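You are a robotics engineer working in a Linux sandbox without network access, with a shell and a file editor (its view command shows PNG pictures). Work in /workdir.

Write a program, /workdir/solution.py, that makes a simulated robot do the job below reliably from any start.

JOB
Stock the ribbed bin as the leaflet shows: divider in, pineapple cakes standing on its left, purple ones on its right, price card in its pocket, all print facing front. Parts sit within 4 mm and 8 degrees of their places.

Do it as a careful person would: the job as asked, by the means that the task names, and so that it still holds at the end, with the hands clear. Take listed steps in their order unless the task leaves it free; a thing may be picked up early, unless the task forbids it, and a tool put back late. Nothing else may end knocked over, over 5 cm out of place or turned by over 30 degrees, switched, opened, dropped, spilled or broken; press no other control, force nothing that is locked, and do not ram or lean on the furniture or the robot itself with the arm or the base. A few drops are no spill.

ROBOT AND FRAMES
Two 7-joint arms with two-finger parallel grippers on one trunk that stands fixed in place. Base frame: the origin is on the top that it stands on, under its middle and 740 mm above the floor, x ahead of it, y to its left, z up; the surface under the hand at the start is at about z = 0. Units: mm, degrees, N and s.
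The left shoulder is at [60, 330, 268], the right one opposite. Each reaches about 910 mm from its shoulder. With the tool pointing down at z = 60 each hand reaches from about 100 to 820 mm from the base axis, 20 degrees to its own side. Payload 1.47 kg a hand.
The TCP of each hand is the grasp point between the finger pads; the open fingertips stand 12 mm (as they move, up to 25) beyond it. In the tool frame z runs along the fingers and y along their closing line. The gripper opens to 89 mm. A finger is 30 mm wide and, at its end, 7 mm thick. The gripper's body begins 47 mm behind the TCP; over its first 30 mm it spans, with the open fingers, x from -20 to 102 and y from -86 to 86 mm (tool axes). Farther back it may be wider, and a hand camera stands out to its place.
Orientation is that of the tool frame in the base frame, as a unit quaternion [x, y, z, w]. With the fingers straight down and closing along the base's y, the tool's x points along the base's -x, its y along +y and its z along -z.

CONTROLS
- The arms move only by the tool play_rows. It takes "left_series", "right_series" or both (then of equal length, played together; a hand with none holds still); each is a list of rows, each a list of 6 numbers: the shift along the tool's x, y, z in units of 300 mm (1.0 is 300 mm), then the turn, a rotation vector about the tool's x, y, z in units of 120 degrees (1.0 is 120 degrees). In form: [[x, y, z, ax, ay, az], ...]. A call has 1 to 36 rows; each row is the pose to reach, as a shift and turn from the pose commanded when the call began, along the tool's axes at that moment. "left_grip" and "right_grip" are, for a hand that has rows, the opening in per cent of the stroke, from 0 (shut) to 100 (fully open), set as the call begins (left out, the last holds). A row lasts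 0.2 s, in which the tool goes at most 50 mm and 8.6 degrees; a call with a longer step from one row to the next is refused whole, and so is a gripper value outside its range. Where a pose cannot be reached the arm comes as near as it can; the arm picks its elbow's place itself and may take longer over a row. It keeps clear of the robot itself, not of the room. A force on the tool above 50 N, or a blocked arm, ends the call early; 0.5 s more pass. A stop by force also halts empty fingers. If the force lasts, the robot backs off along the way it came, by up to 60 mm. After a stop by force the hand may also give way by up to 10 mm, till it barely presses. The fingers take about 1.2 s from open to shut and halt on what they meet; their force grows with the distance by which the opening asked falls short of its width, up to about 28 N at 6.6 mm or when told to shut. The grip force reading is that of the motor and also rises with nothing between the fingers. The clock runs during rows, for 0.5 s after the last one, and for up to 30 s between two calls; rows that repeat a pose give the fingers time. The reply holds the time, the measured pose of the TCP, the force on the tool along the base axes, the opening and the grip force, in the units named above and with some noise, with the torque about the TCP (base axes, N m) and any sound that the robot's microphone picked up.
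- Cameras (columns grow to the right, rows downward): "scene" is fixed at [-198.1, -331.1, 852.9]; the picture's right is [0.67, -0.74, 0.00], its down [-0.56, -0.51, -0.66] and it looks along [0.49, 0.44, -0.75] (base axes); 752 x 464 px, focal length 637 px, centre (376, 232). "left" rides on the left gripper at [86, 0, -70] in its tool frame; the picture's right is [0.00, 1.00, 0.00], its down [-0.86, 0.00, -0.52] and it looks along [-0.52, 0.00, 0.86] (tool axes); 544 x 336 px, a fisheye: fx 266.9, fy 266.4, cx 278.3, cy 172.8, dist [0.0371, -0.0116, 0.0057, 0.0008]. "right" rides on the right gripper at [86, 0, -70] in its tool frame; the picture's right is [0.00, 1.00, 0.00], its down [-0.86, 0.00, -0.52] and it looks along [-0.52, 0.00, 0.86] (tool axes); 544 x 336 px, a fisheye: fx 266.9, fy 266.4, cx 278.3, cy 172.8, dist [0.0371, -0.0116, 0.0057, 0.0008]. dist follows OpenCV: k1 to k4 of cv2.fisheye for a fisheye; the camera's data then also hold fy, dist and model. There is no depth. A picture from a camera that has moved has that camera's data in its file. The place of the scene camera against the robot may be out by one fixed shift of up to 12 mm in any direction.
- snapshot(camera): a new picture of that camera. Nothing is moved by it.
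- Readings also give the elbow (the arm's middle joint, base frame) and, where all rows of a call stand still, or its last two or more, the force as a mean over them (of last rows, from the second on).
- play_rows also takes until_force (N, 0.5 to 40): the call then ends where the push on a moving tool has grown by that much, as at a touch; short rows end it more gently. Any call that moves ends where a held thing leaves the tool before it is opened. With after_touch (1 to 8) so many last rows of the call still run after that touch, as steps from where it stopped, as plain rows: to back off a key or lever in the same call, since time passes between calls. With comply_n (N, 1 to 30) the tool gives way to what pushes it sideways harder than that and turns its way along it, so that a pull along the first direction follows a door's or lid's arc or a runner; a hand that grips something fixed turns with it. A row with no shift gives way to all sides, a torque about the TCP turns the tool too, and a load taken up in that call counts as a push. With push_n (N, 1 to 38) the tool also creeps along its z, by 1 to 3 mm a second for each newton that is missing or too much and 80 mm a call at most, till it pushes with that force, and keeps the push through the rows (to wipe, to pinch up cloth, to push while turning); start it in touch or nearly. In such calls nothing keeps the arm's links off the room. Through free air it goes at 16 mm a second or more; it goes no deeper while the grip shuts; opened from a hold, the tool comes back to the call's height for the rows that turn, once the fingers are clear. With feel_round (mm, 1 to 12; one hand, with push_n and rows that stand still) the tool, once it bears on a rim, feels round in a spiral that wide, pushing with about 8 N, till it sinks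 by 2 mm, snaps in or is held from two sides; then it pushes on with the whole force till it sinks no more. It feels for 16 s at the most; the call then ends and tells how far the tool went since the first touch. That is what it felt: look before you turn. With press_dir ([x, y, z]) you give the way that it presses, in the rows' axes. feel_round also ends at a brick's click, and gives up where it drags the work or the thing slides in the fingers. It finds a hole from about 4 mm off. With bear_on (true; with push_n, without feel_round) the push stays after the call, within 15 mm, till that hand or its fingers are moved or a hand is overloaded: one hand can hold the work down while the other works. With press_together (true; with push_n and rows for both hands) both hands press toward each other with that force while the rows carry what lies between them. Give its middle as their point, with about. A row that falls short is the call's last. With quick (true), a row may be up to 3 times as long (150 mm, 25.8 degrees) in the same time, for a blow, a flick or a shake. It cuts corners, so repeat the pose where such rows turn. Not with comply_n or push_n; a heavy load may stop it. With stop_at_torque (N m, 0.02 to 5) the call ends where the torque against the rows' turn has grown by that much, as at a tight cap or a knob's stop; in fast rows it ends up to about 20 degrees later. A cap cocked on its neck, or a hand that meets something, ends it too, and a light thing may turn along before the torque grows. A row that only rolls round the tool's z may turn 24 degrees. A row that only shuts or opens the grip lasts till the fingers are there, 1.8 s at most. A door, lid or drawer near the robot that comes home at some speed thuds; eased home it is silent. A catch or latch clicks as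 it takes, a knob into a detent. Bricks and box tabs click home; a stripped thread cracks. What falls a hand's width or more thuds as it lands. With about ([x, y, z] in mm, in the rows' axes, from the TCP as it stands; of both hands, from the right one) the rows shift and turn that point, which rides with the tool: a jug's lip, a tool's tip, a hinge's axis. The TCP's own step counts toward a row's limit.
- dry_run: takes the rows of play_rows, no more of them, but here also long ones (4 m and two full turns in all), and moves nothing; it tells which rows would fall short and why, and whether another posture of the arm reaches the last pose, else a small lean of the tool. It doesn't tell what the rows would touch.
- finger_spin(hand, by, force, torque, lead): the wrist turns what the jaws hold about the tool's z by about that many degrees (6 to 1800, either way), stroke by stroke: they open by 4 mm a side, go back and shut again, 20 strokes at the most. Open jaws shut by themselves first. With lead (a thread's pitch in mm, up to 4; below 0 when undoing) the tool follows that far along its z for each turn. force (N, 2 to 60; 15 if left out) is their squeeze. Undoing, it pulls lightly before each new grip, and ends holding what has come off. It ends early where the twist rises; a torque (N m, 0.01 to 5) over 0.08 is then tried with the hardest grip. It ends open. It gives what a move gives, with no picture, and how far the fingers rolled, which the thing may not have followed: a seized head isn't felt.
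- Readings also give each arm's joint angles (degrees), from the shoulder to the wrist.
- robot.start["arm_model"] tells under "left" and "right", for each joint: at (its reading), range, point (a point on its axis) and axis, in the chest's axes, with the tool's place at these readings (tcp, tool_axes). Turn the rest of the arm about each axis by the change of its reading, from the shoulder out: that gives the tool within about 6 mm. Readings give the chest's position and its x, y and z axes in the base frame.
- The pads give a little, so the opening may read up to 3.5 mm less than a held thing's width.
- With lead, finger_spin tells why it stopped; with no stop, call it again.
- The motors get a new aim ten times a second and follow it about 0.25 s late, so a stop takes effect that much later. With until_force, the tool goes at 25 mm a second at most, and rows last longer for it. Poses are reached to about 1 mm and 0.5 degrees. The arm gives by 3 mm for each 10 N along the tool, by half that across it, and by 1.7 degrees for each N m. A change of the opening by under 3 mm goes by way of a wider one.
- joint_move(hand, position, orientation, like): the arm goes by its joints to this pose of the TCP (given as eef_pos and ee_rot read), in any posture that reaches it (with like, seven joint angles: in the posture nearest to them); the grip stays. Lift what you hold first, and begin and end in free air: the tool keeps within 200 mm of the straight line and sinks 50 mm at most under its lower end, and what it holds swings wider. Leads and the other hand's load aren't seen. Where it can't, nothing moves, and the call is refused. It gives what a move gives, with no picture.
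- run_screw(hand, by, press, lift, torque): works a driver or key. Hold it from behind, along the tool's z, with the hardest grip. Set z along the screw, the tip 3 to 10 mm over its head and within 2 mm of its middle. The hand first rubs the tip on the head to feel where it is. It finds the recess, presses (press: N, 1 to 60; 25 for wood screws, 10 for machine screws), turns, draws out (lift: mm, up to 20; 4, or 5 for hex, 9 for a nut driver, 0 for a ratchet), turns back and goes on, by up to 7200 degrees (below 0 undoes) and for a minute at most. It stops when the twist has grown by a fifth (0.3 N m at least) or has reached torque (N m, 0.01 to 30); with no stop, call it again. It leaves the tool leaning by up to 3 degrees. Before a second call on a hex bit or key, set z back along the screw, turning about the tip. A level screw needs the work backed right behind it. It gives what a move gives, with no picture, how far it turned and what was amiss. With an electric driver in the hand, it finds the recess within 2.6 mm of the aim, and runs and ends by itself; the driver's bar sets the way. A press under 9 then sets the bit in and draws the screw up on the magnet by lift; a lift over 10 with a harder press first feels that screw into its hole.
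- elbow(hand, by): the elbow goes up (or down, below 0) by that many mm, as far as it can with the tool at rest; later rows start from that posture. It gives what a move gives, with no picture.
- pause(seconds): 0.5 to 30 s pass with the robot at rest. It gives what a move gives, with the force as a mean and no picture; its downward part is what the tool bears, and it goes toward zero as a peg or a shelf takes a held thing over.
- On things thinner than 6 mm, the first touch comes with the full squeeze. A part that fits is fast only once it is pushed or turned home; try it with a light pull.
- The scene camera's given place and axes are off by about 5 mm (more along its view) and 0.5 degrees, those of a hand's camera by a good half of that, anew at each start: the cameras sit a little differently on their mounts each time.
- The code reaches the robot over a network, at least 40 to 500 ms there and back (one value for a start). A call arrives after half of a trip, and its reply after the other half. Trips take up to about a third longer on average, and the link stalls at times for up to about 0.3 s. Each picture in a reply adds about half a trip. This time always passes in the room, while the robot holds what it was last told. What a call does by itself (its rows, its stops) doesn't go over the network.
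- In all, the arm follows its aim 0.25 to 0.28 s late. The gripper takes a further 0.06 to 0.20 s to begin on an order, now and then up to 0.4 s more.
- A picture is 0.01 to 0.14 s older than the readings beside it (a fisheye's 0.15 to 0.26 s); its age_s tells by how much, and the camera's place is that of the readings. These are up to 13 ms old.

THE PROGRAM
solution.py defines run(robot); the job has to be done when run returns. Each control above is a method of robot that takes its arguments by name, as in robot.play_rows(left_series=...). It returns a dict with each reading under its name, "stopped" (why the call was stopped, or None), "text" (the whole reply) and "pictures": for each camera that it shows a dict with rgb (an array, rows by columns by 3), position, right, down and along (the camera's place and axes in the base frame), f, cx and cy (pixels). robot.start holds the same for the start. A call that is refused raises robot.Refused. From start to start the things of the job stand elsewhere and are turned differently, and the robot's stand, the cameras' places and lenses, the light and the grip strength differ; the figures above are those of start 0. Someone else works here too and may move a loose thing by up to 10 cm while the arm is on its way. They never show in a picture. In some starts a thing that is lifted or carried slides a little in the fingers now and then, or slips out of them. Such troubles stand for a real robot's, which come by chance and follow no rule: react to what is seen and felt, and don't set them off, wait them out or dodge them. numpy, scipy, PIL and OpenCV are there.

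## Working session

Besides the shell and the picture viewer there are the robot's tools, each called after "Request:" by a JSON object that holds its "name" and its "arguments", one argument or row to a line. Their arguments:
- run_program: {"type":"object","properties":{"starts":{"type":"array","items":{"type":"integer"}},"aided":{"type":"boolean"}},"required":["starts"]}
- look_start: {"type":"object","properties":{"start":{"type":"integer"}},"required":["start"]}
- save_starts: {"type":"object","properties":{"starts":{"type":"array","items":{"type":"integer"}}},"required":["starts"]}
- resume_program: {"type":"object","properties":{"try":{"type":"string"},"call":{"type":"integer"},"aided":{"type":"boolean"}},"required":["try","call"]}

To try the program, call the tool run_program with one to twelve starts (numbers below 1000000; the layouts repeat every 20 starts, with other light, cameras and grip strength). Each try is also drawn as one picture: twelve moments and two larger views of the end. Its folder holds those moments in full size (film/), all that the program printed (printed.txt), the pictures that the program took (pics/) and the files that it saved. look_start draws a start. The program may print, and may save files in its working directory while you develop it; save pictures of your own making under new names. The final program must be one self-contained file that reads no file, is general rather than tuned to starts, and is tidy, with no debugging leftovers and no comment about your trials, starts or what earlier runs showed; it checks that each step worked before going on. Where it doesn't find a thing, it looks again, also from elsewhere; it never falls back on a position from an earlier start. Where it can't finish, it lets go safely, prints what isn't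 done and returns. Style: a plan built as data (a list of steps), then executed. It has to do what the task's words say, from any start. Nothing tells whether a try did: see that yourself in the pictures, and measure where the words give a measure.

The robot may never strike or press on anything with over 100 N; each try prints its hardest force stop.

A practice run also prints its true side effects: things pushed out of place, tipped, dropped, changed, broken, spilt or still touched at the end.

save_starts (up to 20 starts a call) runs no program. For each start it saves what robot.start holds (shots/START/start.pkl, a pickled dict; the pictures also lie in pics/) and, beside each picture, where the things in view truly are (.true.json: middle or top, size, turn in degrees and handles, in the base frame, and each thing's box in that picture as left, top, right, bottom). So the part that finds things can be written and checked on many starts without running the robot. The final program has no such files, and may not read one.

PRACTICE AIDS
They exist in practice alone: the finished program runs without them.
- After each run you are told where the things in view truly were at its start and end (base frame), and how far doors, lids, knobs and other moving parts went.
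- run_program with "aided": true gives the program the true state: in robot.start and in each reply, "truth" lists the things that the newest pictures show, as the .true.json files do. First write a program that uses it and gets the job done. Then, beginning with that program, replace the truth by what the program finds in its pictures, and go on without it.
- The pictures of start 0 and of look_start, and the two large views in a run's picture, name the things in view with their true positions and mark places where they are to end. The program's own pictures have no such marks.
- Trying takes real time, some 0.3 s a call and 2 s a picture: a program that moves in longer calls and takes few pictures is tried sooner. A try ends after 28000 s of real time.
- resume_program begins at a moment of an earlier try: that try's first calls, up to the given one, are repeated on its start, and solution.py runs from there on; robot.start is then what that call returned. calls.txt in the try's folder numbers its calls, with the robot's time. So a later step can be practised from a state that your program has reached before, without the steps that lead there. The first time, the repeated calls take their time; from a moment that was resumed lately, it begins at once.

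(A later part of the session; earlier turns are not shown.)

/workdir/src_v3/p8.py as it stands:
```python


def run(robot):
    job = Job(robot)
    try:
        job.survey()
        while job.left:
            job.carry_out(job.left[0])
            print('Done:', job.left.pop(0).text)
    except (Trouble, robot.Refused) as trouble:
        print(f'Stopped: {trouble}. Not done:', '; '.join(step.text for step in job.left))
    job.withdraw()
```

```bash
cd /workdir/src; cat p4.py p7.py p8.py
```

```text
# ---------------------------------------------------------------- finding a fallen pack

def opaque_points():
    """Points close together on the cake and on the parts of the film that aren't clear, and which of them are coloured."""
    angle, along = (grid.ravel() for grid in np.meshgrid(np.linspace(0, 2 * np.pi, 200), np.linspace(-1, 1, 90)))
    x, y, z = np.cos(angle) * bulge(48 * along, 0), 48 * along, np.sin(angle) * 36
    white = (abs(y) > 41.5) | ((x > 0) & (abs(y - 14) < 14) & (abs(z + 18) < 10))
    inked = (abs(y) > 28.5) | ((x < 0) & (z > 5) & (z < 34))
    radius = 28 * np.cos(along * np.pi / 2) ** 0.58
    cake = np.stack([13 * np.sin(along * np.pi / 2), radius * np.cos(angle), radius * np.sin(angle)], 1)
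    film = np.stack([x, y, z], 1)
    points = np.concatenate([film[white], film[inked & ~white], cake])
    return points, np.arange(len(points)) >= white.sum()


@cache
def appearance(count=500, cell=2.0):
    """Patches of a pack's colour, directions all round it, and the area of each patch that shows from each direction."""
    points, coloured = opaque_points()
    _, patch_of, sizes = np.unique(np.round(points[coloured] / 8), axis=0, return_inverse=True, return_counts=True)
    patches = np.stack([np.bincount(patch_of.ravel(), axis) / sizes for axis in points[coloured].T], 1)
    labels = np.r_[np.zeros((~coloured).sum(), int), patch_of.ravel() + 1]
    axes = [frame(yaw=137.5 * k, pitch=np.degrees(np.arccos(height)))[:3, :3] for k, height in enumerate(np.linspace(-1, 1, count))]
    areas = []
    for turn in axes:
        seen = points @ turn
        order, screen = np.argsort(seen[:, 2]), np.zeros((70, 70), int)
        screen[tuple(np.int32(seen[order, :2] / cell + 35).T)] = labels[order]
        areas.append(np.bincount(screen.ravel(), minlength=len(patches) + 1)[1:] * cell ** 2)
    return np.float32(patches), np.float32(axes)[:, :, 2], np.float32(areas)


def lattice(middle, reach, cell):
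    steps = [np.arange(at - far, at + far + 1, cell) for at, far in zip(middle, reach)]
    return np.stack(np.meshgrid(*steps, indexing='ij'), -1)


class Space:
    """The room that solids leave round a point, tabled on a grid."""

    cell = 5.0
    core = np.array(patch(0, np.linspace(-46, 46, 9), np.linspace(-35, 35, 7)))

    def __init__(self, solids, middle, reach):
        self.grid = lattice(middle, reach, self.cell)
        self.distances = np.full(self.grid.shape[:3], 50.0)
        for solid, pose in near(solids, middle, np.linalg.norm(reach)):
            self.distances = np.minimum(self.distances, solid.distances(pose, self.grid))

    def hidden(self, solids, eye):
        """A table of what the solids hide from the eye."""
        return sum((solid.hides(pose, self.grid, eye) for solid, pose in solids), 0 * self.distances).clip(max=1)

    def read(self, table, points):
        cells = np.moveaxis((points - self.grid[0, 0, 0]) / self.cell, -1, 0)
        return map_coordinates(table, cells, order=1, mode='nearest')

    def room(self, poses):
        """For each pose of a pack, the room round each point of its core; below zero where it is in a solid."""
        _, y, z = self.core.T
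        return self.read(self.distances, carry_all(poses, self.core)) - np.minimum(bulge(y, z), 37 - abs(z))


class Sighting:
    """What some views show of a pack that isn't in any known place."""

    def __init__(self, views, name, holders, solids, places):
        """Its middle is looked for among the places, and it cannot lie inside any of the solids."""
        self.views, self.random = views, np.random.default_rng(0)
        parts = [part for holder in holders for part in holder.parts]
        for view in views:
            colour = cv2.morphologyEx(view.maps[name], cv2.MORPH_CLOSE, np.ones((5, 5)))
            evidence = 2 * colour - 1 + (1 - colour) * view.maps['dark']
            for twin in (part for part in parts if part.name == name):
                outline = cv2.convexHull(np.int32(view.project(carry(twin.pose, PACK.corners * 1.05))))
                covered = cv2.fillConvexPoly(np.zeros(colour.shape, np.uint8), outline, 1) > 0
                evidence[covered] = evidence[covered].clip(max=0)
            view.maps['evidence'] = cv2.GaussianBlur(evidence, (0, 0), 1.5)
            view.maps['blob'] = np.sqrt(cv2.blur(evidence.clip(0), (25, 25)).clip(0))
        colour = sum(view.sample('blob', places) for view in views)
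        self.seeds = places.reshape(-1, 3)[np.argsort(-colour.ravel())[:200]]
        self.space = Space(solids, self.seeds[0], (90, 90, 90))
        opaque = [part.solid for part in parts] + [(RIB, holder.pose @ rib) for holder in holders for rib in holder.ribs]
        self.hidden = [self.space.hidden(near(opaque, self.seeds[0], 150), view.eye) for view in views]

    def score(self, poses):
        """For each pose, the area of colour that the views bear out less the area that they deny. Low and free is better."""
        patches, directions, areas = appearance()
        poses = np.float32(poses)
        points = carry_all(poses, patches)
        total = 10 * (self.space.room(poses) + 2).clip(max=0).sum(1) - 7 * poses[:, 2, 3]
        for view, hidden in zip(self.views, self.hidden):
            eye = np.float32(view.eye)
            sight = ((eye - poses[:, None, :3, 3]) @ poses[:, :3, :3])[:, 0]
            blend = np.exp(150 * (sight / np.linalg.norm(sight, axis=1, keepdims=True) @ directions.T - 1).clip(-0.2))
            shown = blend @ areas / blend.sum(1, keepdims=True) * 230 ** 2 / ((points - eye) ** 2).sum(2)
            evidence = view.sample('evidence', points)
            gain = evidence.clip(0) + evidence.clip(max=0) * (1 - self.space.read(hidden, points))
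            total += (shown * gain).sum(1) / len(self.views)
        return total

    def scatter(self, poses, count, shift, turn):
        """For each pose, that many poses round it, itself first."""
        noise = self.random.normal(size=(len(poses), count, 6)) * np.repeat([shift, turn], 3)
        noise[:, 0] = 0
        return poses[:, None] @ twist(noise)

    def climb(self, poses, shifts):
        """The poses, each improved by trying ever smaller steps, best first."""
        for shift in shifts:
            trials = self.scatter(poses, 24, shift, 2 * shift)
            scores = self.score(trials.reshape(-1, 4, 4)).reshape(len(poses), -1)
            poses = trials[np.arange(len(poses)), scores.argmax(1)]
        return poses[np.argsort(-scores.max(1))]

    def find(self):
        """The likeliest pose of the pack, and its score."""
        poses = self.scatter(np.array([frame(*point) for point in self.seeds]), 20, 0, 120).reshape(-1, 4, 4)
        poses = self.climb(poses[np.argsort(-self.score(poses))[:40]], np.geomspace(7, 3, 6))
        turns = [frame(yaw=yaw, roll=roll) for yaw in (0, 180) for roll in (0, 90, 180, 270)]
        poses = self.climb((poses[:4, None] @ turns).reshape(-1, 4, 4), np.geomspace(4, 1.5, 6))
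        poses = self.climb(poses[:6], np.geomspace(2, 0.4, 12))
        return poses[0], self.score(poses[:1])[0]


# ---------------------------------------------------------------- standing a fallen pack up again

MEETING = np.array([320.0, 0.0, 260.0])     # where the hands meet, well above everything on the table
TABLE = box(3000, 3000, -100, 0, spacing=999)


def grasps():
    """Ways to take a lying or leaning pack: (tool in the pack's frame, gap of the fingers, drawback)."""
    for turn, yaw, depth, skew, gap in itertools.product(range(0, 360, 15), (90, -90), (30, 41),
                                                         (0, 15, -15, 30, -30), (38, 56)):
        grasp = frame(roll=turn) @ tool(0, 0, depth - 12, yaw) @ frame(roll=skew) @ frame(z=-12)
        yield grasp, gap, abs(skew) * 0.6 + (depth - 30) + (56 - gap) * 0.4
    for face, yaw, offset, lean, depth, skew in itertools.product((90, -90), (90, -90), (0, 13, -13, 26, -26),
                                                                  (0, 20, -20), (7, 11), (0, 12, -12, 24, -24)):
        grasp = (frame(y=offset, pitch=face) @ tool(0, 0, 0, yaw, lean) @ frame(roll=skew)
                 @ frame(z=37 * abs(np.sin(np.radians(skew))) - depth))
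        for gap in (88, 80):
            yield grasp, gap, abs(skew) + abs(lean) * 0.4 + 2 * (depth - 7) + 100 - gap - 0.2 * offset * grasp[1, 0]


def upright(grasp):
    """Whether a pack held like this can be stood in a rack."""
    return abs(grasp[0, 1]) > 0.9 and tilt_of(grasp) < (35 if grasp[2, 0] > 0 else 18)


def pointing(down, across):
    """The axes of a frame that has its -z along one direction and its y along another."""
    z = -down / np.linalg.norm(down)
    x = np.cross(across, z) / np.linalg.norm(np.cross(across, z))
    pose = np.eye(4)
    pose[:3, :3] = np.stack([x, np.cross(z, x), z], 1)
    return pose


class Rescue:
    """Gets a pack that has slipped out of the fingers to stand in a slot again."""

    def __init__(self, job, name):
        self.job, self.part = job, Part(name, None, frame())
        self.tried, self.slid = [], []

    def run(self, spot):
        job, missing = self.job, len(self.job.missing())
        for _ in range(8):
            pose = self.find(spot)
            holder = self.slotted(pose)
            if holder is None and self.get(pose):
                holder = self.stand_up()
            if holder:
                job.study(holder)
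                if len(job.missing()) < missing:
                    return
            spot = job.arm.aim[:3, 3]
        raise Trouble(f'the fallen {self.part.name} cake cannot be stood up')

    def sighting(self, views, middle, reach):
        return Sighting(views, self.part.name, self.job.holders, self.surroundings(), lattice(middle, reach, 8))

    def find(self, spot):
        """The pose of the pack, looked for round the spot first."""
        job = self.job
        spots = [spot[:2]] + sorted((np.array([x, y]) for x in (230, 430) for y in range(-380, 600, 190)),
                                    key=lambda other: np.linalg.norm(other - spot[:2]))
        for _ in range(len(spots) + 3):
            spot = spots.pop(0)
            if job.arm.crowding(job.arm.over(spot, 0, 0, 0)) > 0 or np.linalg.norm(spot - job.arm.shoulder) > 560:
                job.use(job.nearest_arm(spot))
            views = self.look_round(spot)
            if len(views) > 1:
                pose, score = self.sighting(views, (*spot, 55), (130, 130, 48)).find()
                if score > 500 and np.linalg.norm(pose[:2, 3] - spot) < 50:
                    return pose
                if score > 300 and np.linalg.norm(pose[:2, 3] - spot) >= 50:
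                    spots.insert(0, pose[:2, 3])
            if not spots:
                break
        raise Trouble(f'the fallen {self.part.name} cake is not to be seen')

    def look_round(self, spot):
        arm, views = self.job.arm, []
        for turn, lean, aside in ((-95, 0, 0), (0, 0, 0), (0, 25, 70), (95, 0, 0)):
            poses = [arm.over(spot, HOVER, turn, lean) @ frame(x=x, y=y) for x, y in ((-aside, 0), (0, 60), (0, -60))]
            view = arm.look_from([at_height(pose, HOVER) for pose in poses], gap=88)
            views += [view] if view else []
        for holder in self.job.holders:
            if np.linalg.norm(holder.pose[:2, 3] - spot) < 170 and not self.still_there(holder, views):
                self.job.locate(holder)
                self.still_there(holder, views)
        return views

    @staticmethod
    def still_there(holder, views):
        return any([holder.follow(view) for view in views])

    def slotted(self, pose):
        """The holder in one of whose slots the pack stands upright, or None."""
        for holder in self.job.holders:
            if any((abs(between(holder.pose @ seat, pose)) < (7, 12, 7, 7, 14, 9)).all() for seat in holder.free_seats()):
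                return holder
        return None

    def surroundings(self):
        """Everything that the hand should keep off. The leaflet leans back behind the trays, with a wall behind it."""
        x, y = np.mean([tray.pose[:2, 3] for tray in self.job.trays], 0)
        leaflet = Prism([(145, 0), (290, 265), (340, 0)], 450, spacing=15)
        room = [(TABLE, frame()), (box(100, 3000, 0, 900, spacing=999), frame(x + 400))]
        return room + [(leaflet, frame(x, y))] + [solid for holder in self.job.holders for solid in holder.solids]

    def get(self, pose):
        """Pick the pack up, or else slide it to where there is more room. True if it hangs in the hand."""
        choices = self.choices(pose)
        if len(self.tried) % 3 < 2 and any(self.take(*choice) for room, *choice in choices if room > 0):
            return self.job.arm.gap > 15 and self.job.arm.opening == 0
        if any(self.slide(*choice) for choice in self.slides(pose)):
            self.tried = []
            return False
        if any(self.take(*choice) for room, *choice in choices if room > -8):
            return self.job.arm.gap > 15 and self.job.arm.opening == 0
        raise Trouble(f'the fallen {self.part.name} cake is out of reach')

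    def strain(self, arm, poses):
        """How awkward some poses are for an arm."""
        return max(30 * arm.crowding(pose) + max(abs(arm.roll(pose)) - 110, 0) + tilt_of(pose) ** 2 / 80
                   + np.linalg.norm(pose[:2, 3] - arm.shoulder) / 20 for pose in poses)

    def choices(self, pose):
        """Ways to take the pack where it lies, best first: (room for the hand, arm, way in, gap)."""
        things, options, ranked = near(self.surroundings(), pose[:3, 3], 250), [], []
        for (grasp, gap, drawback), arm in itertools.product(grasps(), self.job.arms):
            way = [pose @ grasp @ frame(z=-back) for back in (45, 0)]
            if tilt_of(way[1]) < 55:
                repeats = sum(np.linalg.norm(between(way[1], other)) < 15 for other in self.tried)
                options.append((drawback + self.strain(arm, way) + 40 * repeats, arm, way, gap))
        for cost, arm, way, gap in sorted(options, key=first):
            if cost > 250 or len(ranked) > 5 and cost > ranked[5][0]:
                break
            mouth = box(26, gap - 6, -40, 4), way[1]
            room = min(clearance(placed(way[0], hand(gap)) + placed(way[1], hand(gap)) + [mouth], things),
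                       clearance(placed(way[1], hand(gap)), placed(pose, PACK_BODY)) + 2)
            ranked = sorted(ranked + [(cost + 5 * max(4 - room, 0) ** 2, room, arm, way, gap)], key=first)
        return [choice for _, *choice in ranked[:6]]

    def approach(self, arm, way, gap):
        """Bring a hand over the start of a way. False if the arm cannot follow that way."""
        self.job.use(arm)
        above = at_height(way[0], max(HOVER, way[0][2, 3]) + 15)
        if not (arm.can_reach([above, *way], any_posture=True) and arm.travel(above) and arm.can_reach(way)):
            return False
        arm.grip(gap)
        return True

    def take(self, arm, way, gap):
        """Try to lift the pack. False if the arm cannot get there."""
        if not self.approach(arm, way, gap):
            return False
        self.tried.append(way[1])
        if arm.move(way[:1], pace=5, touch=5):
            arm.move(way[1:], pace=2, touch=4)
        if distance(arm.pose, way[1]) < 9:
            arm.grip(0)
            arm.move([raised(arm.aim, 15)] * 5, pace=5)
            if arm.gap > 15 and np.linalg.norm(arm.force) < 3:
                arm.rise(HOVER + 35)
                return True
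            arm.move([raised(arm.aim, -15)], pace=2, touch=4)
            arm.grip(gap)
        arm.move([arm.aim @ frame(z=-30)], pace=15)
        arm.rise(HOVER + 15)
        return True

    def slides(self, pose):
        """Ways to slide the pack to where the fingers fit round its edges, or else into the open: (arm, way, its end)."""
        things, heights = near(self.surroundings(), pose[:3, 3], 450), carry(pose, opaque_points()[0])[:, 2]
        space = Space([thing for thing in things if thing[0] is not TABLE], (*pose[:2, 3], 65), (270, 270, 65))
        middle, before = frame(*pose[:2, 3], 0, heading(pose[:, 1])), space.room(pose)
        moves = np.array([(*frame(yaw=angle)[:2, 0] * length, 0, 0, 0, turn) for length in range(0, 211, 15)
                          for angle in range(0, 360 if length else 1, 5) for turn in (0, 45, -45, 90, -90)])
        paths = middle @ twist(moves[:, None] * np.linspace(0, 1, 9)[:, None])
        rooms = space.room(paths @ np.linalg.inv(middle) @ pose)
        scrape, after = (before.clip(max=1) - rooms).max((1, 2)).clip(0), rooms[:, -1].min(1).clip(max=15)
        fingers = np.concatenate([carry(where, solid.points[::2]) for solid, where in hand(88)[:4]])
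        fits = space.read(space.distances, carry_all(paths[:, -1] @ tool(0, 0, max(heights.min(), 0) + 22, 0), fingers)).min(1) > 4
        costs = np.linalg.norm(moves[:, :2], axis=1) + 2 * abs(moves[:, 5]) + 30 * scrape - 3 * after + 200 * ~fits
        presses = [tool(0, 0, heights.max() - 7, yaw) @ frame(pitch=pitch, roll=roll) @ frame(z=-25)
                   for yaw in range(0, 360, 90) for pitch, roll in ((0, 0), (25, 0), (-25, 0), (0, 25), (0, -25))]
        useful = np.flatnonzero((scrape < 6) & moves.any(1) & (fits | (after > before.min() + 6)))
        passed = list(self.slid)
        for path in paths[useful[np.argsort(costs[useful])]]:
            if all(np.linalg.norm(between(path[-1], other)) > 25 for other in passed) and len(passed) < 40:
                passed.append(path[-1])
                ways = [(self.strain(arm, path @ press), arm, path @ press) for arm in self.job.arms for press in presses]
                for strain, arm, way in sorted(ways, key=first):
                    if strain < 100 and all(clearance(placed(step, hand(16)), things) > 0.5 for step in way):
                        yield arm, way, path[-1]

    def slide(self, arm, way, end):
        """Press the fingertips on the pack and draw it along. False if the arm cannot get there."""
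        if not self.approach(arm, way, 16):
            return False
        self.slid.append(end)
        arm.move([raised(way[0], 20)], pace=15, ease=True)
        arm.move([raised(way[0], -20)], pace=2, touch=2)
        arm.move([at_height(step, arm.aim[2, 3]) for step in way], pace=6, press=3)
        arm.rise(HOVER)
        return True

    def stand_up(self):
        """Pass the pack from hand to hand until one has it from above, and stand it in a rack. Returns that tray."""
        job, grasp = self.job, self.inspect()
        for _ in range(4):
            if grasp is None or upright(grasp):
                break
            grasp = self.hand_over(grasp)
        if grasp is not None and upright(grasp):
            hold, things = Hold(job.arm, grasp), self.surroundings()

            def cost(place):
                pose = place[0].pose @ place[1]
                return hold.cost(pose, pose) + 50 * max(1 - clearance(placed(pose @ grasp, hand(34)), things), 0)

            for tray, seat in sorted(((tray, seat) for tray in job.trays for seat in tray.free_seats()), key=cost)[:3]:
                if job.holding(self.part) and job.place(self.part, hold, tray, seat):
                    return tray
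        if job.arm.gap > 15:
            raise Trouble(f'the fallen {self.part.name} cake cannot be turned upright')
        return None

    def partner(self):
        return next(arm for arm in self.job.arms if arm is not self.job.arm)

    def inspect(self):
        """Show the held pack to both cameras. Returns the pose of the tool in the pack's frame, or None if it's lost."""
        arm, other = self.job.arm, self.partner()
        if not arm.travel(frame(*MEETING, roll=-70 * arm.side) @ tool(0, 0, 0, 180) @ frame(z=-20)):
            return None
        views = [other.look_from([frame(*MEETING, roll=-tilt * other.side) @ tool(0, 0, 130, 180)], gap=88)
                 for tilt in (30, 75)]
        views = [view for view in views if view] + [arm.look()]
        other.travel(other.rest)
        if arm.gap < 15:
            return None
        pose, _ = self.sighting(views, MEETING, (40, 40, 40)).find()
        grasp = np.linalg.inv(pose) @ arm.pose
        if arm.gap < 35:
            # The fingers lie flat on its faces.
            turn = np.degrees(np.arctan2(grasp[1, 2], -grasp[2, 2]))
            grasp = frame(0, *grasp[1:3, 3], roll=turn) @ tool(0, 0, 0, -90 * np.sign(grasp[0, 1]))
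        return grasp

    def hand_over(self, given):
        """The other hand takes the pack by its faces, as nearly from its top as there is room for. Returns that grasp."""
        giver, taker = self.job.arm, self.partner()
        in_the_way = placed(given, hand(round(giver.gap))) + placed(given, hand(min(round(giver.gap) + 14, 88)))
        options = []
        for turn, yaw, offset in itertools.product(range(-180, 180, 15), (90, -90), (0, 10, -10, 18, -18)):
            grasp = frame(roll=turn) @ tool(0, offset, 30, yaw)
            if -0.87 < grasp[:3, 2] @ given[:3, 2] < 0.3:
                room = clearance(placed(grasp, hand(52)) + placed(grasp, hand(30)), in_the_way)
                if room > 3:
                    cost = abs(turn) + abs(offset) if upright(grasp) else 300 + abs(abs(turn) - 130) + abs(offset)
                    options.append((cost - 3 * min(room, 10), grasp))
        for (_, grasp), yaw in itertools.product(sorted(options, key=first)[:6], (0, 25, -25)):
            ways = given[:3, 2], grasp[:3, 2]
            pose = frame(*MEETING, yaw) @ np.linalg.inv(pointing(ways[0] + ways[1], giver.side * (ways[1] - ways[0])))
            ready = pose @ grasp @ frame(z=-100)
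            if (giver.can_reach([pose @ given], any_posture=True) and giver.travel(pose @ given) and taker.travel(ready)
                    and taker.can_reach([pose @ grasp]) and giver.can_reach([pose @ given @ frame(z=-70)])):
                taker.grip(52)
                taker.move([pose @ grasp], pace=5, touch=6)
                if giver.gap > 15 and distance(taker.pose, pose @ grasp) < 8:
                    taker.grip(0)
                    if 20 < taker.gap < 38:
                        giver.grip(min(giver.gap + 14, 88))
                        giver.move([pose @ given @ frame(z=-70)], pace=12)
                        self.job.use(taker)
                        return grasp if taker.gap > 15 else None
                    taker.grip(52)
                taker.move([ready], pace=12)
            taker.travel(taker.rest)
            if giver.gap < 15:
                break
        return None


def run(robot):
    job = Job(robot)
    try:
        job.survey()
        while steps := job.steps_left():
            job.attempt(steps[0])
            if steps[0] not in job.steps_left():
                print('Done:', steps[0].text)
    except (Trouble, robot.Refused) as trouble:
        print(f'Stopped: {trouble}. Not done:', '; '.join(step.text for step in job.steps_left()))
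    job.withdraw()
```

```bash
cd /workdir/src; cat fake.py spy.py build.sh pr.sh; ls /workdir; ls /workdir/runs 2>/dev/null | tail
```

```text
# ================================================================ development only: stand-ins for moved holders, slides in the fingers, thin parts falling
_seen, _hover0, _place0 = set(), Job.hover, Job.place
def _rng(job, kind):
    key = (len(job.steps_left()), kind)
    if key in _seen: return None
    _seen.add(key); return np.random.default_rng([key[0], kind, int(abs(job.arm.robot.start['right_wrist_force'][0]) * 100), int(job.arm.robot.start['right_eef_pos'][0])])
def _shift(holder, rng):
    r, a = rng.uniform(10, 100), rng.uniform(0, 360); d = frame(yaw=a)[:2, 0] * r; t = rng.uniform(-20, 20) * (rng.random() < .5)
    if rng.random() < .25: d, t = holder.pose[:2, 0] * rng.choice([-44, 44]), 0
    holder.pose = frame(*holder.pose[:2, 3] + d, 0, yaw_of(holder.pose) + t); print('    FAKE MOVE', holder.name, d.round(), round(t))
def _hover(job, part, hold):
    rng = _rng(job, 0)
    if rng and rng.random() < .2: _shift(part.holder, rng)
    return _hover0(job, part, hold)
def _place(job, part, hold, holder, seat):
    rng = _rng(job, 1); u = rng.random() if rng else 1; arm = job.arm
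    if u < (.2 if part.name in CAKES else .3): _shift(holder, rng)
    elif u < (.4 if part.name in CAKES else .8):
        d = rng.choice([-1, 1]) * rng.uniform(3, 9); hold.grasp[1, 3] += d; print('    FAKE SLIDE', part.name, round(d, 1))
    elif u < 1 and part.name not in CAKES:
        arm.rise(arm.aim[2, 3] + 100); arm.move([arm.aim] * 4, gap=7); arm.grip(0); print('    DROP', part.name)
    return _place0(job, part, hold, holder, seat)
Job.hover, Job.place = _hover, _place


# ================================================================ development only
import pickle as _pickle, sys as _sys, traceback as _tb, time as _time
_run = run
class _Spy:
    def __init__(s, robot): s._r, s.log, s.start, s.Refused = robot, [('start', '', {}, robot.start)], robot.start, robot.Refused
    def __getattr__(s, name):
        def call(**kw):
            f, tag = _sys._getframe(1), []
            while f.f_code.co_name not in ('run', '<module>'): tag.insert(0, f.f_code.co_name); f = f.f_back
            tag = '.'.join(t for t in tag if t not in ('attempt', 'deliver', 'g', '<genexpr>', '<listcomp>', 'survey'))
            try: r = getattr(s._r, name)(**kw)
            except s.Refused as e:
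                s.log.append((name, tag, kw, {'refused': str(e)})); print('   #%d %s REFUSED %s' % (len(s.log) - 1, tag, str(e)[:90])); raise
            s.log.append((name, tag, kw, r)); n = len(s.log) - 1
            if name == 'dry_run':
                if 'fall short' in r['text']: print('   #%d %s %s' % (n, tag, r['text'][:190]))
            elif name != 'snapshot':
                h = kw.get('hand') or ('left' if 'left_series' in kw else 'right'); st = r['stopped'] or ''
                if st and 'changed' not in st or 'out of reach' in r['text']: print('   #%d %s t=%.0f at %s STOP %s %s' % (n, tag, r['time'], r[h + '_eef_pos'], st[:70], [l[:120] for l in r['text'].split('\n') if 'out of reach' in l]))
            return r
        return call
def _trace(cls, name, text):
    f = getattr(cls, name)
    def g(*a, **k):
        r = f(*a, **k); t = text(r, *a)
        if t: print('   ', t)
        return r
    setattr(cls, name, g)
def _p(pose): return np.round([*pose[:3, 3], yaw_of(pose)], 1).tolist()
_trace(Holder, 'take_stock', lambda r, h, v: 'stock %s %s: ' % (h.name, _p(h.pose)) + ' '.join('%s%s(%.0f,%.1f|%.1f)' % (p.name[:2], "'" * int(abs(yaw_of(p.seat)) > 135), *p.seat[:2, 3], p.certainty) for p in h.parts))
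_trace(Bin, 'calibrate', lambda r, h, v, p: 'cal %d %.2f %s %s' % (len(v), r, _p(h.pose), np.round(v[0].lens.mount, 1).tolist()))
_trace(Holder, 'follow', lambda r, h, *a: not r and 'LOST SIGHT of ' + h.name)
_trace(Job, 'pick', lambda r, j, p, h, g: 'pick %s %s %s %.0f %.0f -> %s gap %.1f t=%.0f' % (p.name, p.holder and _p(p.pose), h.arm.hand, yaw_of(h.grasp), tilt_of(h.grasp), r, h.arm.gap, h.arm.reply['time']))
_trace(Job, 'measure', lambda r, j, p, v: (not r or abs(abs(p.seat[1, 3]) - (54 if p.holder is j.bin else 35)) > .1 and p.name in CAKES) and 'measure %s %s %s' % (p.name, r, _p(p.seat)))
def run(robot):
    spy = _Spy(robot)
    try: _run(spy)
    except Exception: _tb.print_exc(file=_sys.stdout)
    finally:
        _pickle.dump(spy.log, open('log.pkl', 'wb')); print('calls', len(spy.log)); print('=' * 2300)
def _q(P): return '%s n%s top%s' % (P[:3, 3].round().astype(int).tolist(), P[:3, 0].round(2).tolist(), P[:3, 2].round(2).tolist())
def _g(G): return 'None' if G is None else 'at%s z%s y%s x%s' % (G[:3, 3].round().astype(int).tolist(), *[G[:3, i].round(2).tolist() for i in (2, 1, 0)])
_trace(Sighting, 'find', lambda r, s, *a: 'sight %d views %s score %.0f' % (len(s.views), _q(r[0]), r[1]))
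_trace(Rescue, 'slotted', lambda r, *a: r and 'slotted in ' + r.name)
_trace(Rescue, 'inspect', lambda r, s: 'inspect ' + _g(r))
_trace(Rescue, 'hand_over', lambda r, s, g: 'handed %s gap %.1f' % (_g(r), s.job.arm.gap))
_trace(Rescue, 'stand_up', lambda r, s: 'stood in %s t=%.0f' % (r and r.name, s.job.arm.reply['time']))
def _state(rescue, views, args):
    job = rescue.job
    return dict(name=rescue.part.name, args=args, holders={h.name: h.pose for h in job.holders},
                parts=[(p.name, p.holder.name, p.seat, p.measured) for p in job.parts if p.holder],
                views=[(v.picture, v.lens.table, np.array(v.lens.mount)) for v in views],
                arm=job.arm.hand, reply={k: v for k, v in job.arm.reply.items() if k != 'pictures'})
_cases, _sighting = [], Rescue.sighting
def _keep(rescue, views, *args):
    c = _state(rescue, views, args); log = rescue.job.arm.robot.log
    c['truth'] = next((e[3]['truth'] for e in log[::-1] if e[3].get('truth')), None); c['call'] = len(log) - 1
    _cases.append(c); _pickle.dump(_cases, open('cases.pkl', 'wb')); return _sighting(rescue, views, *args)
Rescue.sighting = _keep
_trace(Rescue, 'take', lambda r, s, arm, way, gap: r and 'take %s %s tilt %.0f gap %d -> gap %.1f t=%.0f' % (arm.hand, _p(way[1]), tilt_of(way[1]), gap, arm.gap, arm.reply['time']))
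_trace(Rescue, 'slide', lambda r, s, arm, way, end: r and 'slide %s %s -> %s tilt %.0f' % (arm.hand, _p(way[0]), _p(way[-1]), tilt_of(way[0])))
_trace(Rescue, 'choices', lambda r, s, P: 'choices rooms %s' % [round(float(c[0]), 1) for c in r] + (' ' + _g(np.linalg.inv(P) @ r[0][2][1]) if r else ''))
#!/bin/bash
# build.sh [extra dev files]: with no arguments the final program
cd /workdir/src; cat p[1-9].py "$@" > /workdir/solution.py; python -m pyflakes /workdir/solution.py 2>/dev/null | head; python -c "import ast;ast.parse(open('/workdir/solution.py').read())"; wc -l /workdir/solution.py
#!/bin/bash
# pr.sh NNN [starts]: the unusual lines of the runs
n=$1; shift; cd /workdir/runs
for d in $( [ $# = 0 ] && ls -d ${n}_* || for s in "$@"; do echo ${n}_start$s; done); do echo "== $d: $(grep -c '^Done' $d/printed.txt) done"
grep -v '^====\|^Done\|^ *cal \|-> True gap\|measure [a-z]* True\|^calls' $d/printed.txt | awk '/^ *stock/{if(++n<=3)next}1' | sed 's/pineapple/pine/g; s/Not done:.*//; s/; another posture of the arm reaches the last pose/ +ap/; s/ (1 is at the shoulder)//; s/ hand would fall short//; s/^ */ /' | cut -c1-${W:-150}; done
dev
pics
runs
shots
solution.py
src
src_v1
src_v2
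src_v3
start0
v
025_start600
025_start603
025_start607
025_start612
025_start617
026_start621
026_start624
026_start628
026_start633
026_start638
```

```bash
cd /workdir/runs; cat 026_start624/printed.txt | cut -c1-260 | head -120; ls 026_start624 026_start624/pics | head -40
```

```text
    cal 3 0.80 [359.5, 136.8, 0.0, -9.4] [-2.5, 3.0, 2.1, -0.1, 0.1, -0.0]
    stock blue tray [375.2, -129.4, 0.0, -0.8]: pu'(-88,35.0|0.9) pi(-44,35.0|0.9) pu(0,35.0|1.1) pi(44,35.0|1.2) pu(88,35.0|1.0) ca(0,-65.0|1.1)
    cal 3 0.80 [359.2, 136.9, 0.0, -9.3] [0.7, -0.3, 0.2, -0.2, 0.2, 0.0]
    stock brown tray [374.0, 428.5, 0.0, -177.1]: pi'(-88,35.0|1.0) pu'(-44,35.0|1.0) pi(0,35.0|1.9) pi'(44,35.0|0.8) pu'(88,35.0|0.9) di(-0,-66.0|0.0)
    pick divider [371.8, 493.6, 52.0, 92.8] left 90 0 -> True gap 2.8 t=86
    DROP divider
The divider slipped out of the fingers.
    stock brown tray [374.2, 428.8, 0.0, -177.0]: pi'(-88,35.0|2.1) pu'(-44,35.0|1.9) pi(0,35.0|3.7) pi'(44,35.0|1.7) pu'(88,35.0|1.8) di(2,-66.0|0.0)
    pick divider [370.0, 493.6, 52.0, 92.8] left 90 0 -> True gap 2.9 t=118
    stock bin [359.4, 136.8, 0.0, -9.3]: di(-4,0.0|0.0)
Done: divider in its guides
    pick pineapple [419.5, -95.1, 45.0, -0.8] right -90 0 -> True gap 29.9 t=167
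    FAKE SLIDE pineapple 4.7
    measure pineapple True [44.0, 45.5, 45.0, 0.0]
    pick pineapple [331.8, -93.8, 45.0, -0.8] right -90 0 -> True gap 30.4 t=250
Done: pineapple cake in slot 5 from the front
    pick pineapple [331.9, 391.3, 45.0, 2.9] left 90 0 -> True gap 29.7 t=288
    FAKE SLIDE pineapple 5.1
    measure pineapple True [44.0, 22.2, 45.0, -180.0]
    measure pineapple True [44.0, 22.2, 45.0, -180.0]
   #215 pick.can_reach left hand would fall short: row 1 (row 1: the arm would meet the robot's body; short by 113.0 mm and 57.0 degrees; another posture of the arm reaches the last pose)
    pick pineapple [331.3, 403.3, 45.0, 2.9] left -90 0 -> True gap 30.1 t=375
Done: pineapple cake in slot 4 from the front
    pick pineapple [375.9, 393.5, 45.0, -177.1] left -90 0 -> True gap 30.0 t=414
Done: pineapple cake in slot 3 from the front
   #254 pick.can_reach left hand would fall short: row 1 (row 1: joint 2, 7 at its end (1 is at the shoulder); short by 110.0 mm and 53.0 degrees; another posture of the arm reaches the last pose)
    pick pineapple [463.5, 396.7, 45.0, 2.9] left -90 0 -> True gap 30.0 t=447
Done: pineapple cake in slot 2 from the front
    FAKE MOVE blue tray [-13.  -2.] 0
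    LOST SIGHT of blue tray
    measure pineapple False [44.0, 45.5, 45.0, 0.0]
    LOST SIGHT of blue tray
    LOST SIGHT of blue tray
    stock blue tray [375.1, -129.3, 0.0, -0.7]: pu'(-88,35.0|1.9) pu(0,35.0|2.6) pi(44,45.5|2.4) pu(88,35.0|1.8) ca(0,-65.0|2.3)
    measure pineapple True [44.0, 45.5, 45.0, 0.0]
    pick pineapple [419.7, -83.6, 45.0, -0.7] right 90 0 -> True gap 30.1 t=518
    FAKE MOVE bin [-43.   7.] 0
    measure pineapple True [-88.0, 51.5, 41.0, 0.0]
    measure pineapple True [-88.0, 51.5, 41.0, 0.0]
    pick pineapple [281.0, 202.1, 41.0, -9.1] left 90 0 -> True gap 30.2 t=590
Done: pineapple cake in slot 1 from the front
    pick purple [375.6, -94.4, 45.0, -0.8] right -90 0 -> True gap 30.1 t=616
Done: purple cake in slot 5 from the front
    pick purple [288.0, -92.0, 45.0, 179.3] right -90 0 -> True gap 29.7 t=648
    measure purple True [-88.0, 36.8, 45.0, -180.0]
    measure purple True [-88.0, 36.8, 45.0, -180.0]
    pick purple [287.9, -91.5, 45.0, 179.3] right 90 0 -> True gap 30.0 t=750
    measure purple True [-88.0, 36.8, 45.0, -180.0]
    measure purple True [-88.0, 34.5, 45.0, -180.0]
    pick purple [287.5, -92.9, 45.0, 179.4] left -90 0 -> True gap 30.1 t=858
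   #484 _place.place.rise.move t=860 at [288.4, -94.2, 175.4] STOP stopped in row 7 (left hand): the held thing left the tool; the comman []
The purple slipped out of the fingers.
    sight 4 views [288, -96, 46] n[-1.0, 0.03, 0.05] top[0.05, -0.0, 1.0] score 1588
    slotted in blue tray
    stock blue tray [375.1, -129.6, 0.0, -0.8]: pu(88,35.0|2.8) ca(0,-65.0|3.4) pu'(-88,35.0|0.9)
    pick purple [463.4, -95.6, 45.0, -0.8] right -90 0 -> True gap 30.0 t=912
    measure purple True [-88.0, 32.5, 45.0, -180.0]
    pick purple [288.0, -95.0, 45.0, 179.3] right -90 0 -> True gap 30.0 t=1007
    measure purple True [-88.0, 32.5, 45.0, -180.0]
    measure purple True [-88.0, 32.5, 45.0, -180.0]
    pick purple [287.7, -95.7, 45.0, 179.3] right 90 0 -> True gap 30.2 t=1109
    measure purple True [-88.0, 32.5, 45.0, -180.0]
    measure purple True [-88.0, 32.5, 45.0, -180.0]
    pick purple [287.3, -94.8, 45.0, 179.5] left -90 0 -> True gap 30.0 t=1219
    measure purple True [-88.0, 32.5, 45.0, -180.0]
    measure purple True [-88.0, 32.5, 45.0, -180.0]
   #730 pick.can_reach left hand would fall short: row 1 (row 1: the arm would meet the robot's body; short by 120.0 mm and 89.0 degrees; another posture of the arm reaches the last pose)
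    pick purple [287.2, -95.6, 45.0, 179.4] left 90 0 -> True gap 30.0 t=1313
    measure purple True [-88.0, 32.5, 45.0, -180.0]
Stopped: the purple does not go in. Not done: purple cake in slot 4 from the front; purple cake in slot 3 from the front; purple cake in slot 2 from the front; purple cake in slot 1 from the front; price card in its pocket
calls 779
====================================================================================================================================================================================================================================================================
026_start624:
calls.txt
cases.pkl
film
film.png
log.pkl
pics
printed.txt
solution.py

026_start624/pics:
000_left.json
000_left.png
000_right.json
000_right.png
000_scene.json
000_scene.png
007_right.json
007_right.png
010_right.json
010_right.png
014_right.json
014_right.png
018_right.json
018_right.png
022_right.json
022_right.png
026_right.json
026_right.png
029_right.json
029_right.png
036_left.json
036_left.png
039_left.json
039_left.png
043_left.json
043_left.png
047_left.json
047_left.png
051_left.json
```

```bash
cd /workdir/runs; cat 026_start628/printed.txt | cut -c1-220 | head -50; echo; cat 026_start638/printed.txt | cut -c1-220 | head -50; cat /workdir/src/calls.py
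```

```text
    cal 3 0.80 [339.5, 164.3, 0.0, -5.5] [-1.9, 0.9, -0.4, -0.0, -0.1, -0.2]
    stock blue tray [384.2, -80.1, 0.0, 0.0]: pu'(-88,35.0|1.1) pi(-44,35.0|0.9) pu(0,35.0|1.2) pi(44,35.0|1.3) pu(88,35.0|1.0) ca(0,-65.0|1.0)
    cal 3 0.81 [339.2, 163.3, 0.0, -5.4] [-0.7, 0.0, 5.1, 0.1, 0.1, 0.1]
    stock brown tray [373.2, 463.1, 0.0, -176.1]: pi'(-88,35.0|1.1) pu'(-44,35.0|1.1) pi(0,35.0|1.9) pi'(44,35.0|1.0) pu'(88,35.0|0.8) di(-0,-66.0|0.0)
    pick divider [370.3, 528.9, 52.0, 93.8] left 90 0 -> True gap 2.9 t=73
    FAKE SLIDE divider 4.5
    stock brown tray [373.6, 463.5, 0.0, -176.1]: pi'(-88,35.0|2.1) pu'(-44,35.0|2.2) pi(0,35.0|3.9) pi'(44,35.0|1.9) pu'(88,35.0|1.7) di(-0,-66.0|0.0)
    pick divider [368.5, 528.8, 52.0, 93.8] left -90 0 -> True gap 2.6 t=166
    LOST SIGHT of bin
    LOST SIGHT of bin
Stopped: the bin is not to be seen. Not done: pineapple cake in slot 5 from the front; pineapple cake in slot 4 from the front; pineapple cake in slot 3 from the front; pineapple cake in slot 2 from the front; pineapple 
calls 148
============================================================================================================================================================================================================================

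    cal 3 0.81 [329.1, 149.1, 0.0, -162.1] [-2.5, 1.1, -3.1, -0.0, 0.0, -0.1]
    stock blue tray [383.9, -130.6, 0.0, 0.1]: pu'(-88,35.0|0.9) pi(-44,35.0|1.0) pu(0,35.0|1.3) pi(44,35.0|1.0) pu(88,35.0|0.9) ca(0,-65.0|1.1)
    cal 3 0.83 [329.4, 148.6, 0.0, -162.3] [-3.4, -0.2, 2.1, 0.0, 0.2, 0.1]
    stock brown tray [379.9, 420.3, 0.0, 177.8]: pi'(-88,35.0|1.0) pu'(-44,35.0|1.1) pi(0,35.0|1.9) pi'(44,35.0|0.9) pu'(88,35.0|1.0) di(-0,-66.0|0.0)
    pick divider [382.8, 485.8, 52.0, 87.7] left 90 0 -> True gap 3.0 t=84
    FAKE SLIDE divider 6.9
Stopped: the divider can be neither placed nor put back. Not done: divider in its guides; pineapple cake in slot 5 from the front; pineapple cake in slot 4 from the front; pineapple cake in slot 3 from the front; pineapp
calls 121
============================================================================================================================================================================================================================
exec(open('/workdir/src/lib2.py').read())
L=log(sys.argv[1]); a,b=int(sys.argv[2]),int(sys.argv[3])
for k,(name,tag,kw,r) in list(enumerate(L))[a:b]:
    h=kw.get('hand') or kw.get('camera') or ('left' if 'left_series' in kw else 'right')
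    if name=='snapshot': print(k,tag,'snap',h); continue
    if 'refused' in r or name=='dry_run': print(k,tag,name,(r.get('refused') or r['text'])[:100]); continue
    R=Rotation.from_quat(r[h+'_ee_rot']).as_matrix()
    print(k,tag[-28:],h[0],'t%.0f'%r['time'],r[h+'_eef_pos'],'yaw %.0f'%(wrap(heading(R[:,1])-90)),'F',r[h+'_wrist_force'],'gap',r[h+'_finger_gap'],(r['stopped'] or '')[11:75],[l[:70] for l in r['text'].split('\n') if 'sound' in l or 'heard' in l] or '')
```

```bash
cd /workdir/src; cat lib2.py; python calls.py 026_start624 135 200 | cut -c1-200
```

```text
import pickle,glob,time,sys,re,ast
for f in sorted(glob.glob('/workdir/src/p[1-9].py')): exec(open(f).read())
exec('def '+'def '.join(open('/workdir/src/lib.py').read().split('\ndef ',2)[2].replace('\ndef ','\n\0').split('\0')).split('RUNS=')[0])
def log(run): return pickle.load(open(glob.glob(f'/workdir/runs/{run}*/log.pkl')[0],'rb'))
def views(run):
    L=log(run); txt=open(glob.glob(f'/workdir/runs/{run}*/printed.txt')[0]).read(); lens={c:Lens() for c in('left','right','scene')}; out=[]; T={}; last=None
    cals=[]
    for l in txt.split('\n'):
        if l.strip().startswith('cal '): cals.append(ast.literal_eval(l[l.rindex('['):]))
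        elif l.strip().startswith('stock') and cals:
            c='right' if not lens['right'].known else 'left'
            if not lens[c].known: lens[c].mount,lens[c].known=cals[-1],True
            cals=[]
    for k,(name,tag,kw,r) in enumerate(L):
        if 'left_eef_pos' in r: last=r
        for t in r.get('truth',[]): T[t['name']]=t
        if name=='snapshot':
            c=kw['camera']; v=View(r['pictures'][c],lens[c]); v.cam,v.tag,v.k,v.last,v.truth,v.T=c,tag,k,last,r.get('truth'),dict(T); out.append(v)
    return out
def sheet(V,cols=3,sc=1):
    ims=[]
    for v in V:
        im=cv2.resize(v.picture['rgb'],(int(544*sc),int(336*sc))); cv2.putText(im,'%d %s'%(v.k,v.tag),(3,12),0,.45,(255,0,0)); ims.append(im)
    save(grid(ims,cols))
def tilt(P): return np.degrees(np.arccos(np.clip(P[2,2],-1,1)))
def outline(v,P,sc=1,im=None,col=(255,0,0)):
    y=np.linspace(-48,48,25); z=np.linspace(-37,37,20)
    im=dots(v,carry(P,[(0,a,-37) for a in y]+[(0,s*48,b) for b in z for s in(1,-1)]),sc,col,im)
    return dots(v,carry(P,[(0,a,37) for a in y]),sc,(0,255,0),im)
def rectify(v,P,side):
    y,z=np.meshgrid(np.arange(-55,55,.5),np.arange(45,-45,-.5)); px=v.project(carry(P,np.dstack([side*bulge(y,z),y,z]))).astype(np.float32)
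    return cv2.remap(v.picture['rgb'],px,None,cv2.INTER_LINEAR), cv2.remap(v.maps['evidence'],px,None,cv2.INTER_LINEAR)
135 _place.place.lower.rise.move r t233 [419.5, -90.0, 185.4] yaw -91 F [-0.5, 0.2, -0.4] gap 34.0  
136 look.move r t234 [419.4, -90.0, 185.1] yaw -91 F [-0.6, -0.5, -0.6] gap 34.0  
137 look snap right
138 _hover.hover.travel r t236 [331.1, -94.5, 185.0] yaw -91 F [-0.6, 0.0, -0.1] gap 34.0  
139 _hover.hover.look.move r t238 [331.6, -94.5, 185.2] yaw -91 F [-0.1, 0.5, 0.0] gap 34.0  
140 _hover.hover.look snap right
141 pick.can_reach dry_run every row is in reach
142 pick.can_reach dry_run every row is in reach
143 pick.move r t241 [331.8, -94.1, 115.4] yaw -91 F [-0.3, -0.1, 1.0] gap 34.0  
144 pick.move r t244 [331.9, -94.0, 86.6] yaw -91 F [0.6, 1.1, -1.0] gap 34.0 row 9 (right hand): the force on the tool changed by as much as  
145 pick.move r t245 [332.1, -92.4, 91.5] yaw -91 F [0.4, 0.4, -0.3] gap 45.9  
146 pick.grip.move r t247 [332.0, -92.4, 91.4] yaw -91 F [0.4, 0.6, -0.2] gap 32.4  
147 pick.move r t248 [331.0, -93.9, 75.7] yaw -91 F [0.1, 0.0, -1.0] gap 32.4  
148 pick.grip.move r t250 [331.1, -93.9, 75.6] yaw -91 F [0.4, -0.4, 0.1] gap 30.4  
149 _place.place.rise.move r t253 [330.9, -93.4, 198.3] yaw -91 F [0.4, 0.7, -1.0] gap 30.4  
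150 _place.place.travel r t255 [455.0, 175.6, 196.7] yaw -99 F [-0.3, 0.1, -0.5] gap 30.4  
151 _place.place.look.move r t256 [455.2, 175.6, 196.5] yaw -99 F [0.0, 0.6, 0.2] gap 30.4  
152 _place.place.look snap right
153 _place.place.move r t259 [456.1, 175.0, 189.3] yaw -99 F [0.4, 0.0, -0.5] gap 30.4  
154 _place.place.lower.move r t264 [455.3, 175.2, 86.4] yaw -99 F [0.4, -0.3, 0.5] gap 30.4  
155 _place.place.lower.grip.move r t265 [455.4, 175.2, 86.2] yaw -99 F [0.7, -0.1, -0.1] gap 34.4  
156 _place.place.lower.rise.move r t268 [455.7, 175.5, 183.9] yaw -99 F [-0.5, -0.1, 0.2] gap 34.4  
157 look.move r t269 [455.7, 175.5, 183.8] yaw -99 F [0.6, 0.9, 0.5] gap 34.4  
158 look snap right
159 _hover.hover.use.rise.move r t271 [455.7, 175.5, 183.8] yaw -99 F [-0.1, 0.4, -0.8] gap 34.4  
160 _hover.hover.use.travel r t275 [370.7, -448.9, 269.7] yaw 160 F [0.1, 0.2, 0.4] gap 34.4  
161 _hover.hover.travel l t278 [333.0, 391.1, 185.4] yaw 93 F [-0.1, 1.0, -0.4] gap 88.0  
162 _hover.hover.look.move l t281 [333.0, 391.0, 185.3] yaw 93 F [-0.3, -0.2, 0.1] gap 33.4  
163 _hover.hover.look snap left
164 pick.can_reach dry_run every row is in reach
165 pick.can_reach dry_run every row is in reach
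166 pick.move l t284 [330.4, 391.3, 114.5] yaw 93 F [0.6, -0.3, 0.1] gap 33.4  
167 pick.move l t287 [332.5, 390.9, 75.5] yaw 93 F [-0.2, -0.5, 0.3] gap 32.8  
168 pick.grip.move l t288 [332.6, 391.0, 75.5] yaw 93 F [-0.7, 0.5, -0.3] gap 29.7  
169 _place.place.rise.move l t291 [331.2, 392.4, 197.0] yaw 93 F [0.7, -0.7, 0.5] gap 29.7  
170 _place.place.travel l t293 [412.6, 186.7, 197.2] yaw 81 F [-0.3, 0.3, -0.2] gap 29.7  
171 _place.place.look.move l t294 [412.9, 187.7, 197.2] yaw 81 F [0.4, -0.2, 0.1] gap 29.7  
172 _place.place.look snap left
173 _place.place.move l t297 [411.8, 188.5, 189.0] yaw 81 F [0.5, 0.1, -0.1] gap 29.7  
174 _place.place.lower.move l t299 [412.2, 188.8, 171.2] yaw 81 F [-1.2, 0.1, -0.7] gap 29.7 row 6 (left hand): the force on the tool changed by as much as w 
175 _place.place.rise.move l t301 [411.8, 188.7, 197.7] yaw 81 F [0.2, 0.4, 0.3] gap 29.7  
176 _place.place.travel l t302 [412.8, 187.9, 197.5] yaw 81 F [1.0, -0.7, -0.6] gap 29.7  
177 _place.place.look.move l t303 [412.7, 188.0, 197.4] yaw 81 F [-0.2, 0.2, -1.0] gap 29.7  
178 _place.place.look snap left
179 _place.place.move l t305 [413.1, 189.4, 188.9] yaw 81 F [-0.6, 0.9, -0.3] gap 29.7  
180 _place.place.lower.move l t308 [412.1, 187.4, 168.1] yaw 81 F [-0.6, -1.1, 0.5] gap 29.7 row 7 (left hand): the force on the tool changed by as much as w 
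181 _place.place.rise.move l t309 [411.9, 187.1, 197.2] yaw 81 F [-0.3, -1.0, -1.1] gap 29.7  
182 _place.place.travel l t311 [412.6, 188.1, 196.9] yaw 81 F [0.2, -0.5, -1.0] gap 29.7  
183 _place.place.look.move l t312 [412.6, 188.0, 196.9] yaw 81 F [0.3, -0.3, -0.6] gap 29.7  
184 _place.place.look snap left
185 lace.locate.look_from.travel l t315 [359.2, 137.3, 280.4] yaw 147 F [-0.5, -0.1, -0.7] gap 29.7  
186 e.locate.look_from.look.move l t316 [359.1, 137.2, 280.0] yaw 147 F [-0.5, -0.1, -0.7] gap 29.7  
187 _place.place.locate.look_from.look snap left
188 _place.place.rise.move l t319 [359.1, 137.3, 280.0] yaw 147 F [-0.6, 0.2, 0.4] gap 29.7  
189 _place.place.travel l t323 [306.7, 86.2, 197.2] yaw -99 F [-0.3, -0.4, -0.9] gap 29.7  
190 _place.place.look.move l t324 [306.7, 86.2, 197.0] yaw -99 F [0.3, 0.3, 0.6] gap 29.7  
191 _place.place.look snap left
192 _place.place.move l t326 [306.8, 86.1, 189.6] yaw -99 F [0.2, -0.4, 0.2] gap 29.7  
193 _place.place.lower.move l t329 [307.8, 86.4, 164.9] yaw -99 F [0.4, -0.1, -1.4] gap 29.7 row 7 (left hand): the force on the tool changed by as much as w 
194 _place.place.rise.move l t330 [307.2, 86.1, 197.1] yaw -99 F [0.0, 0.2, -0.2] gap 29.7  
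195 _place.place.travel l t332 [307.2, 86.2, 197.0] yaw -99 F [0.0, 0.9, 1.0] gap 29.7  
196 _place.place.look.move l t333 [307.2, 86.2, 197.0] yaw -99 F [-0.4, -0.1, -0.8] gap 29.7  
197 _place.place.look snap left
198 _place.place.move l t335 [306.5, 86.5, 188.2] yaw -99 F [-0.8, -0.5, -1.1] gap 29.7  
199 _place.place.lower.move l t338 [306.8, 86.1, 163.6] yaw -99 F [0.2, 0.0, -0.7] gap 29.7 row 7 (left hand): the force on the tool changed by as much as w 
```

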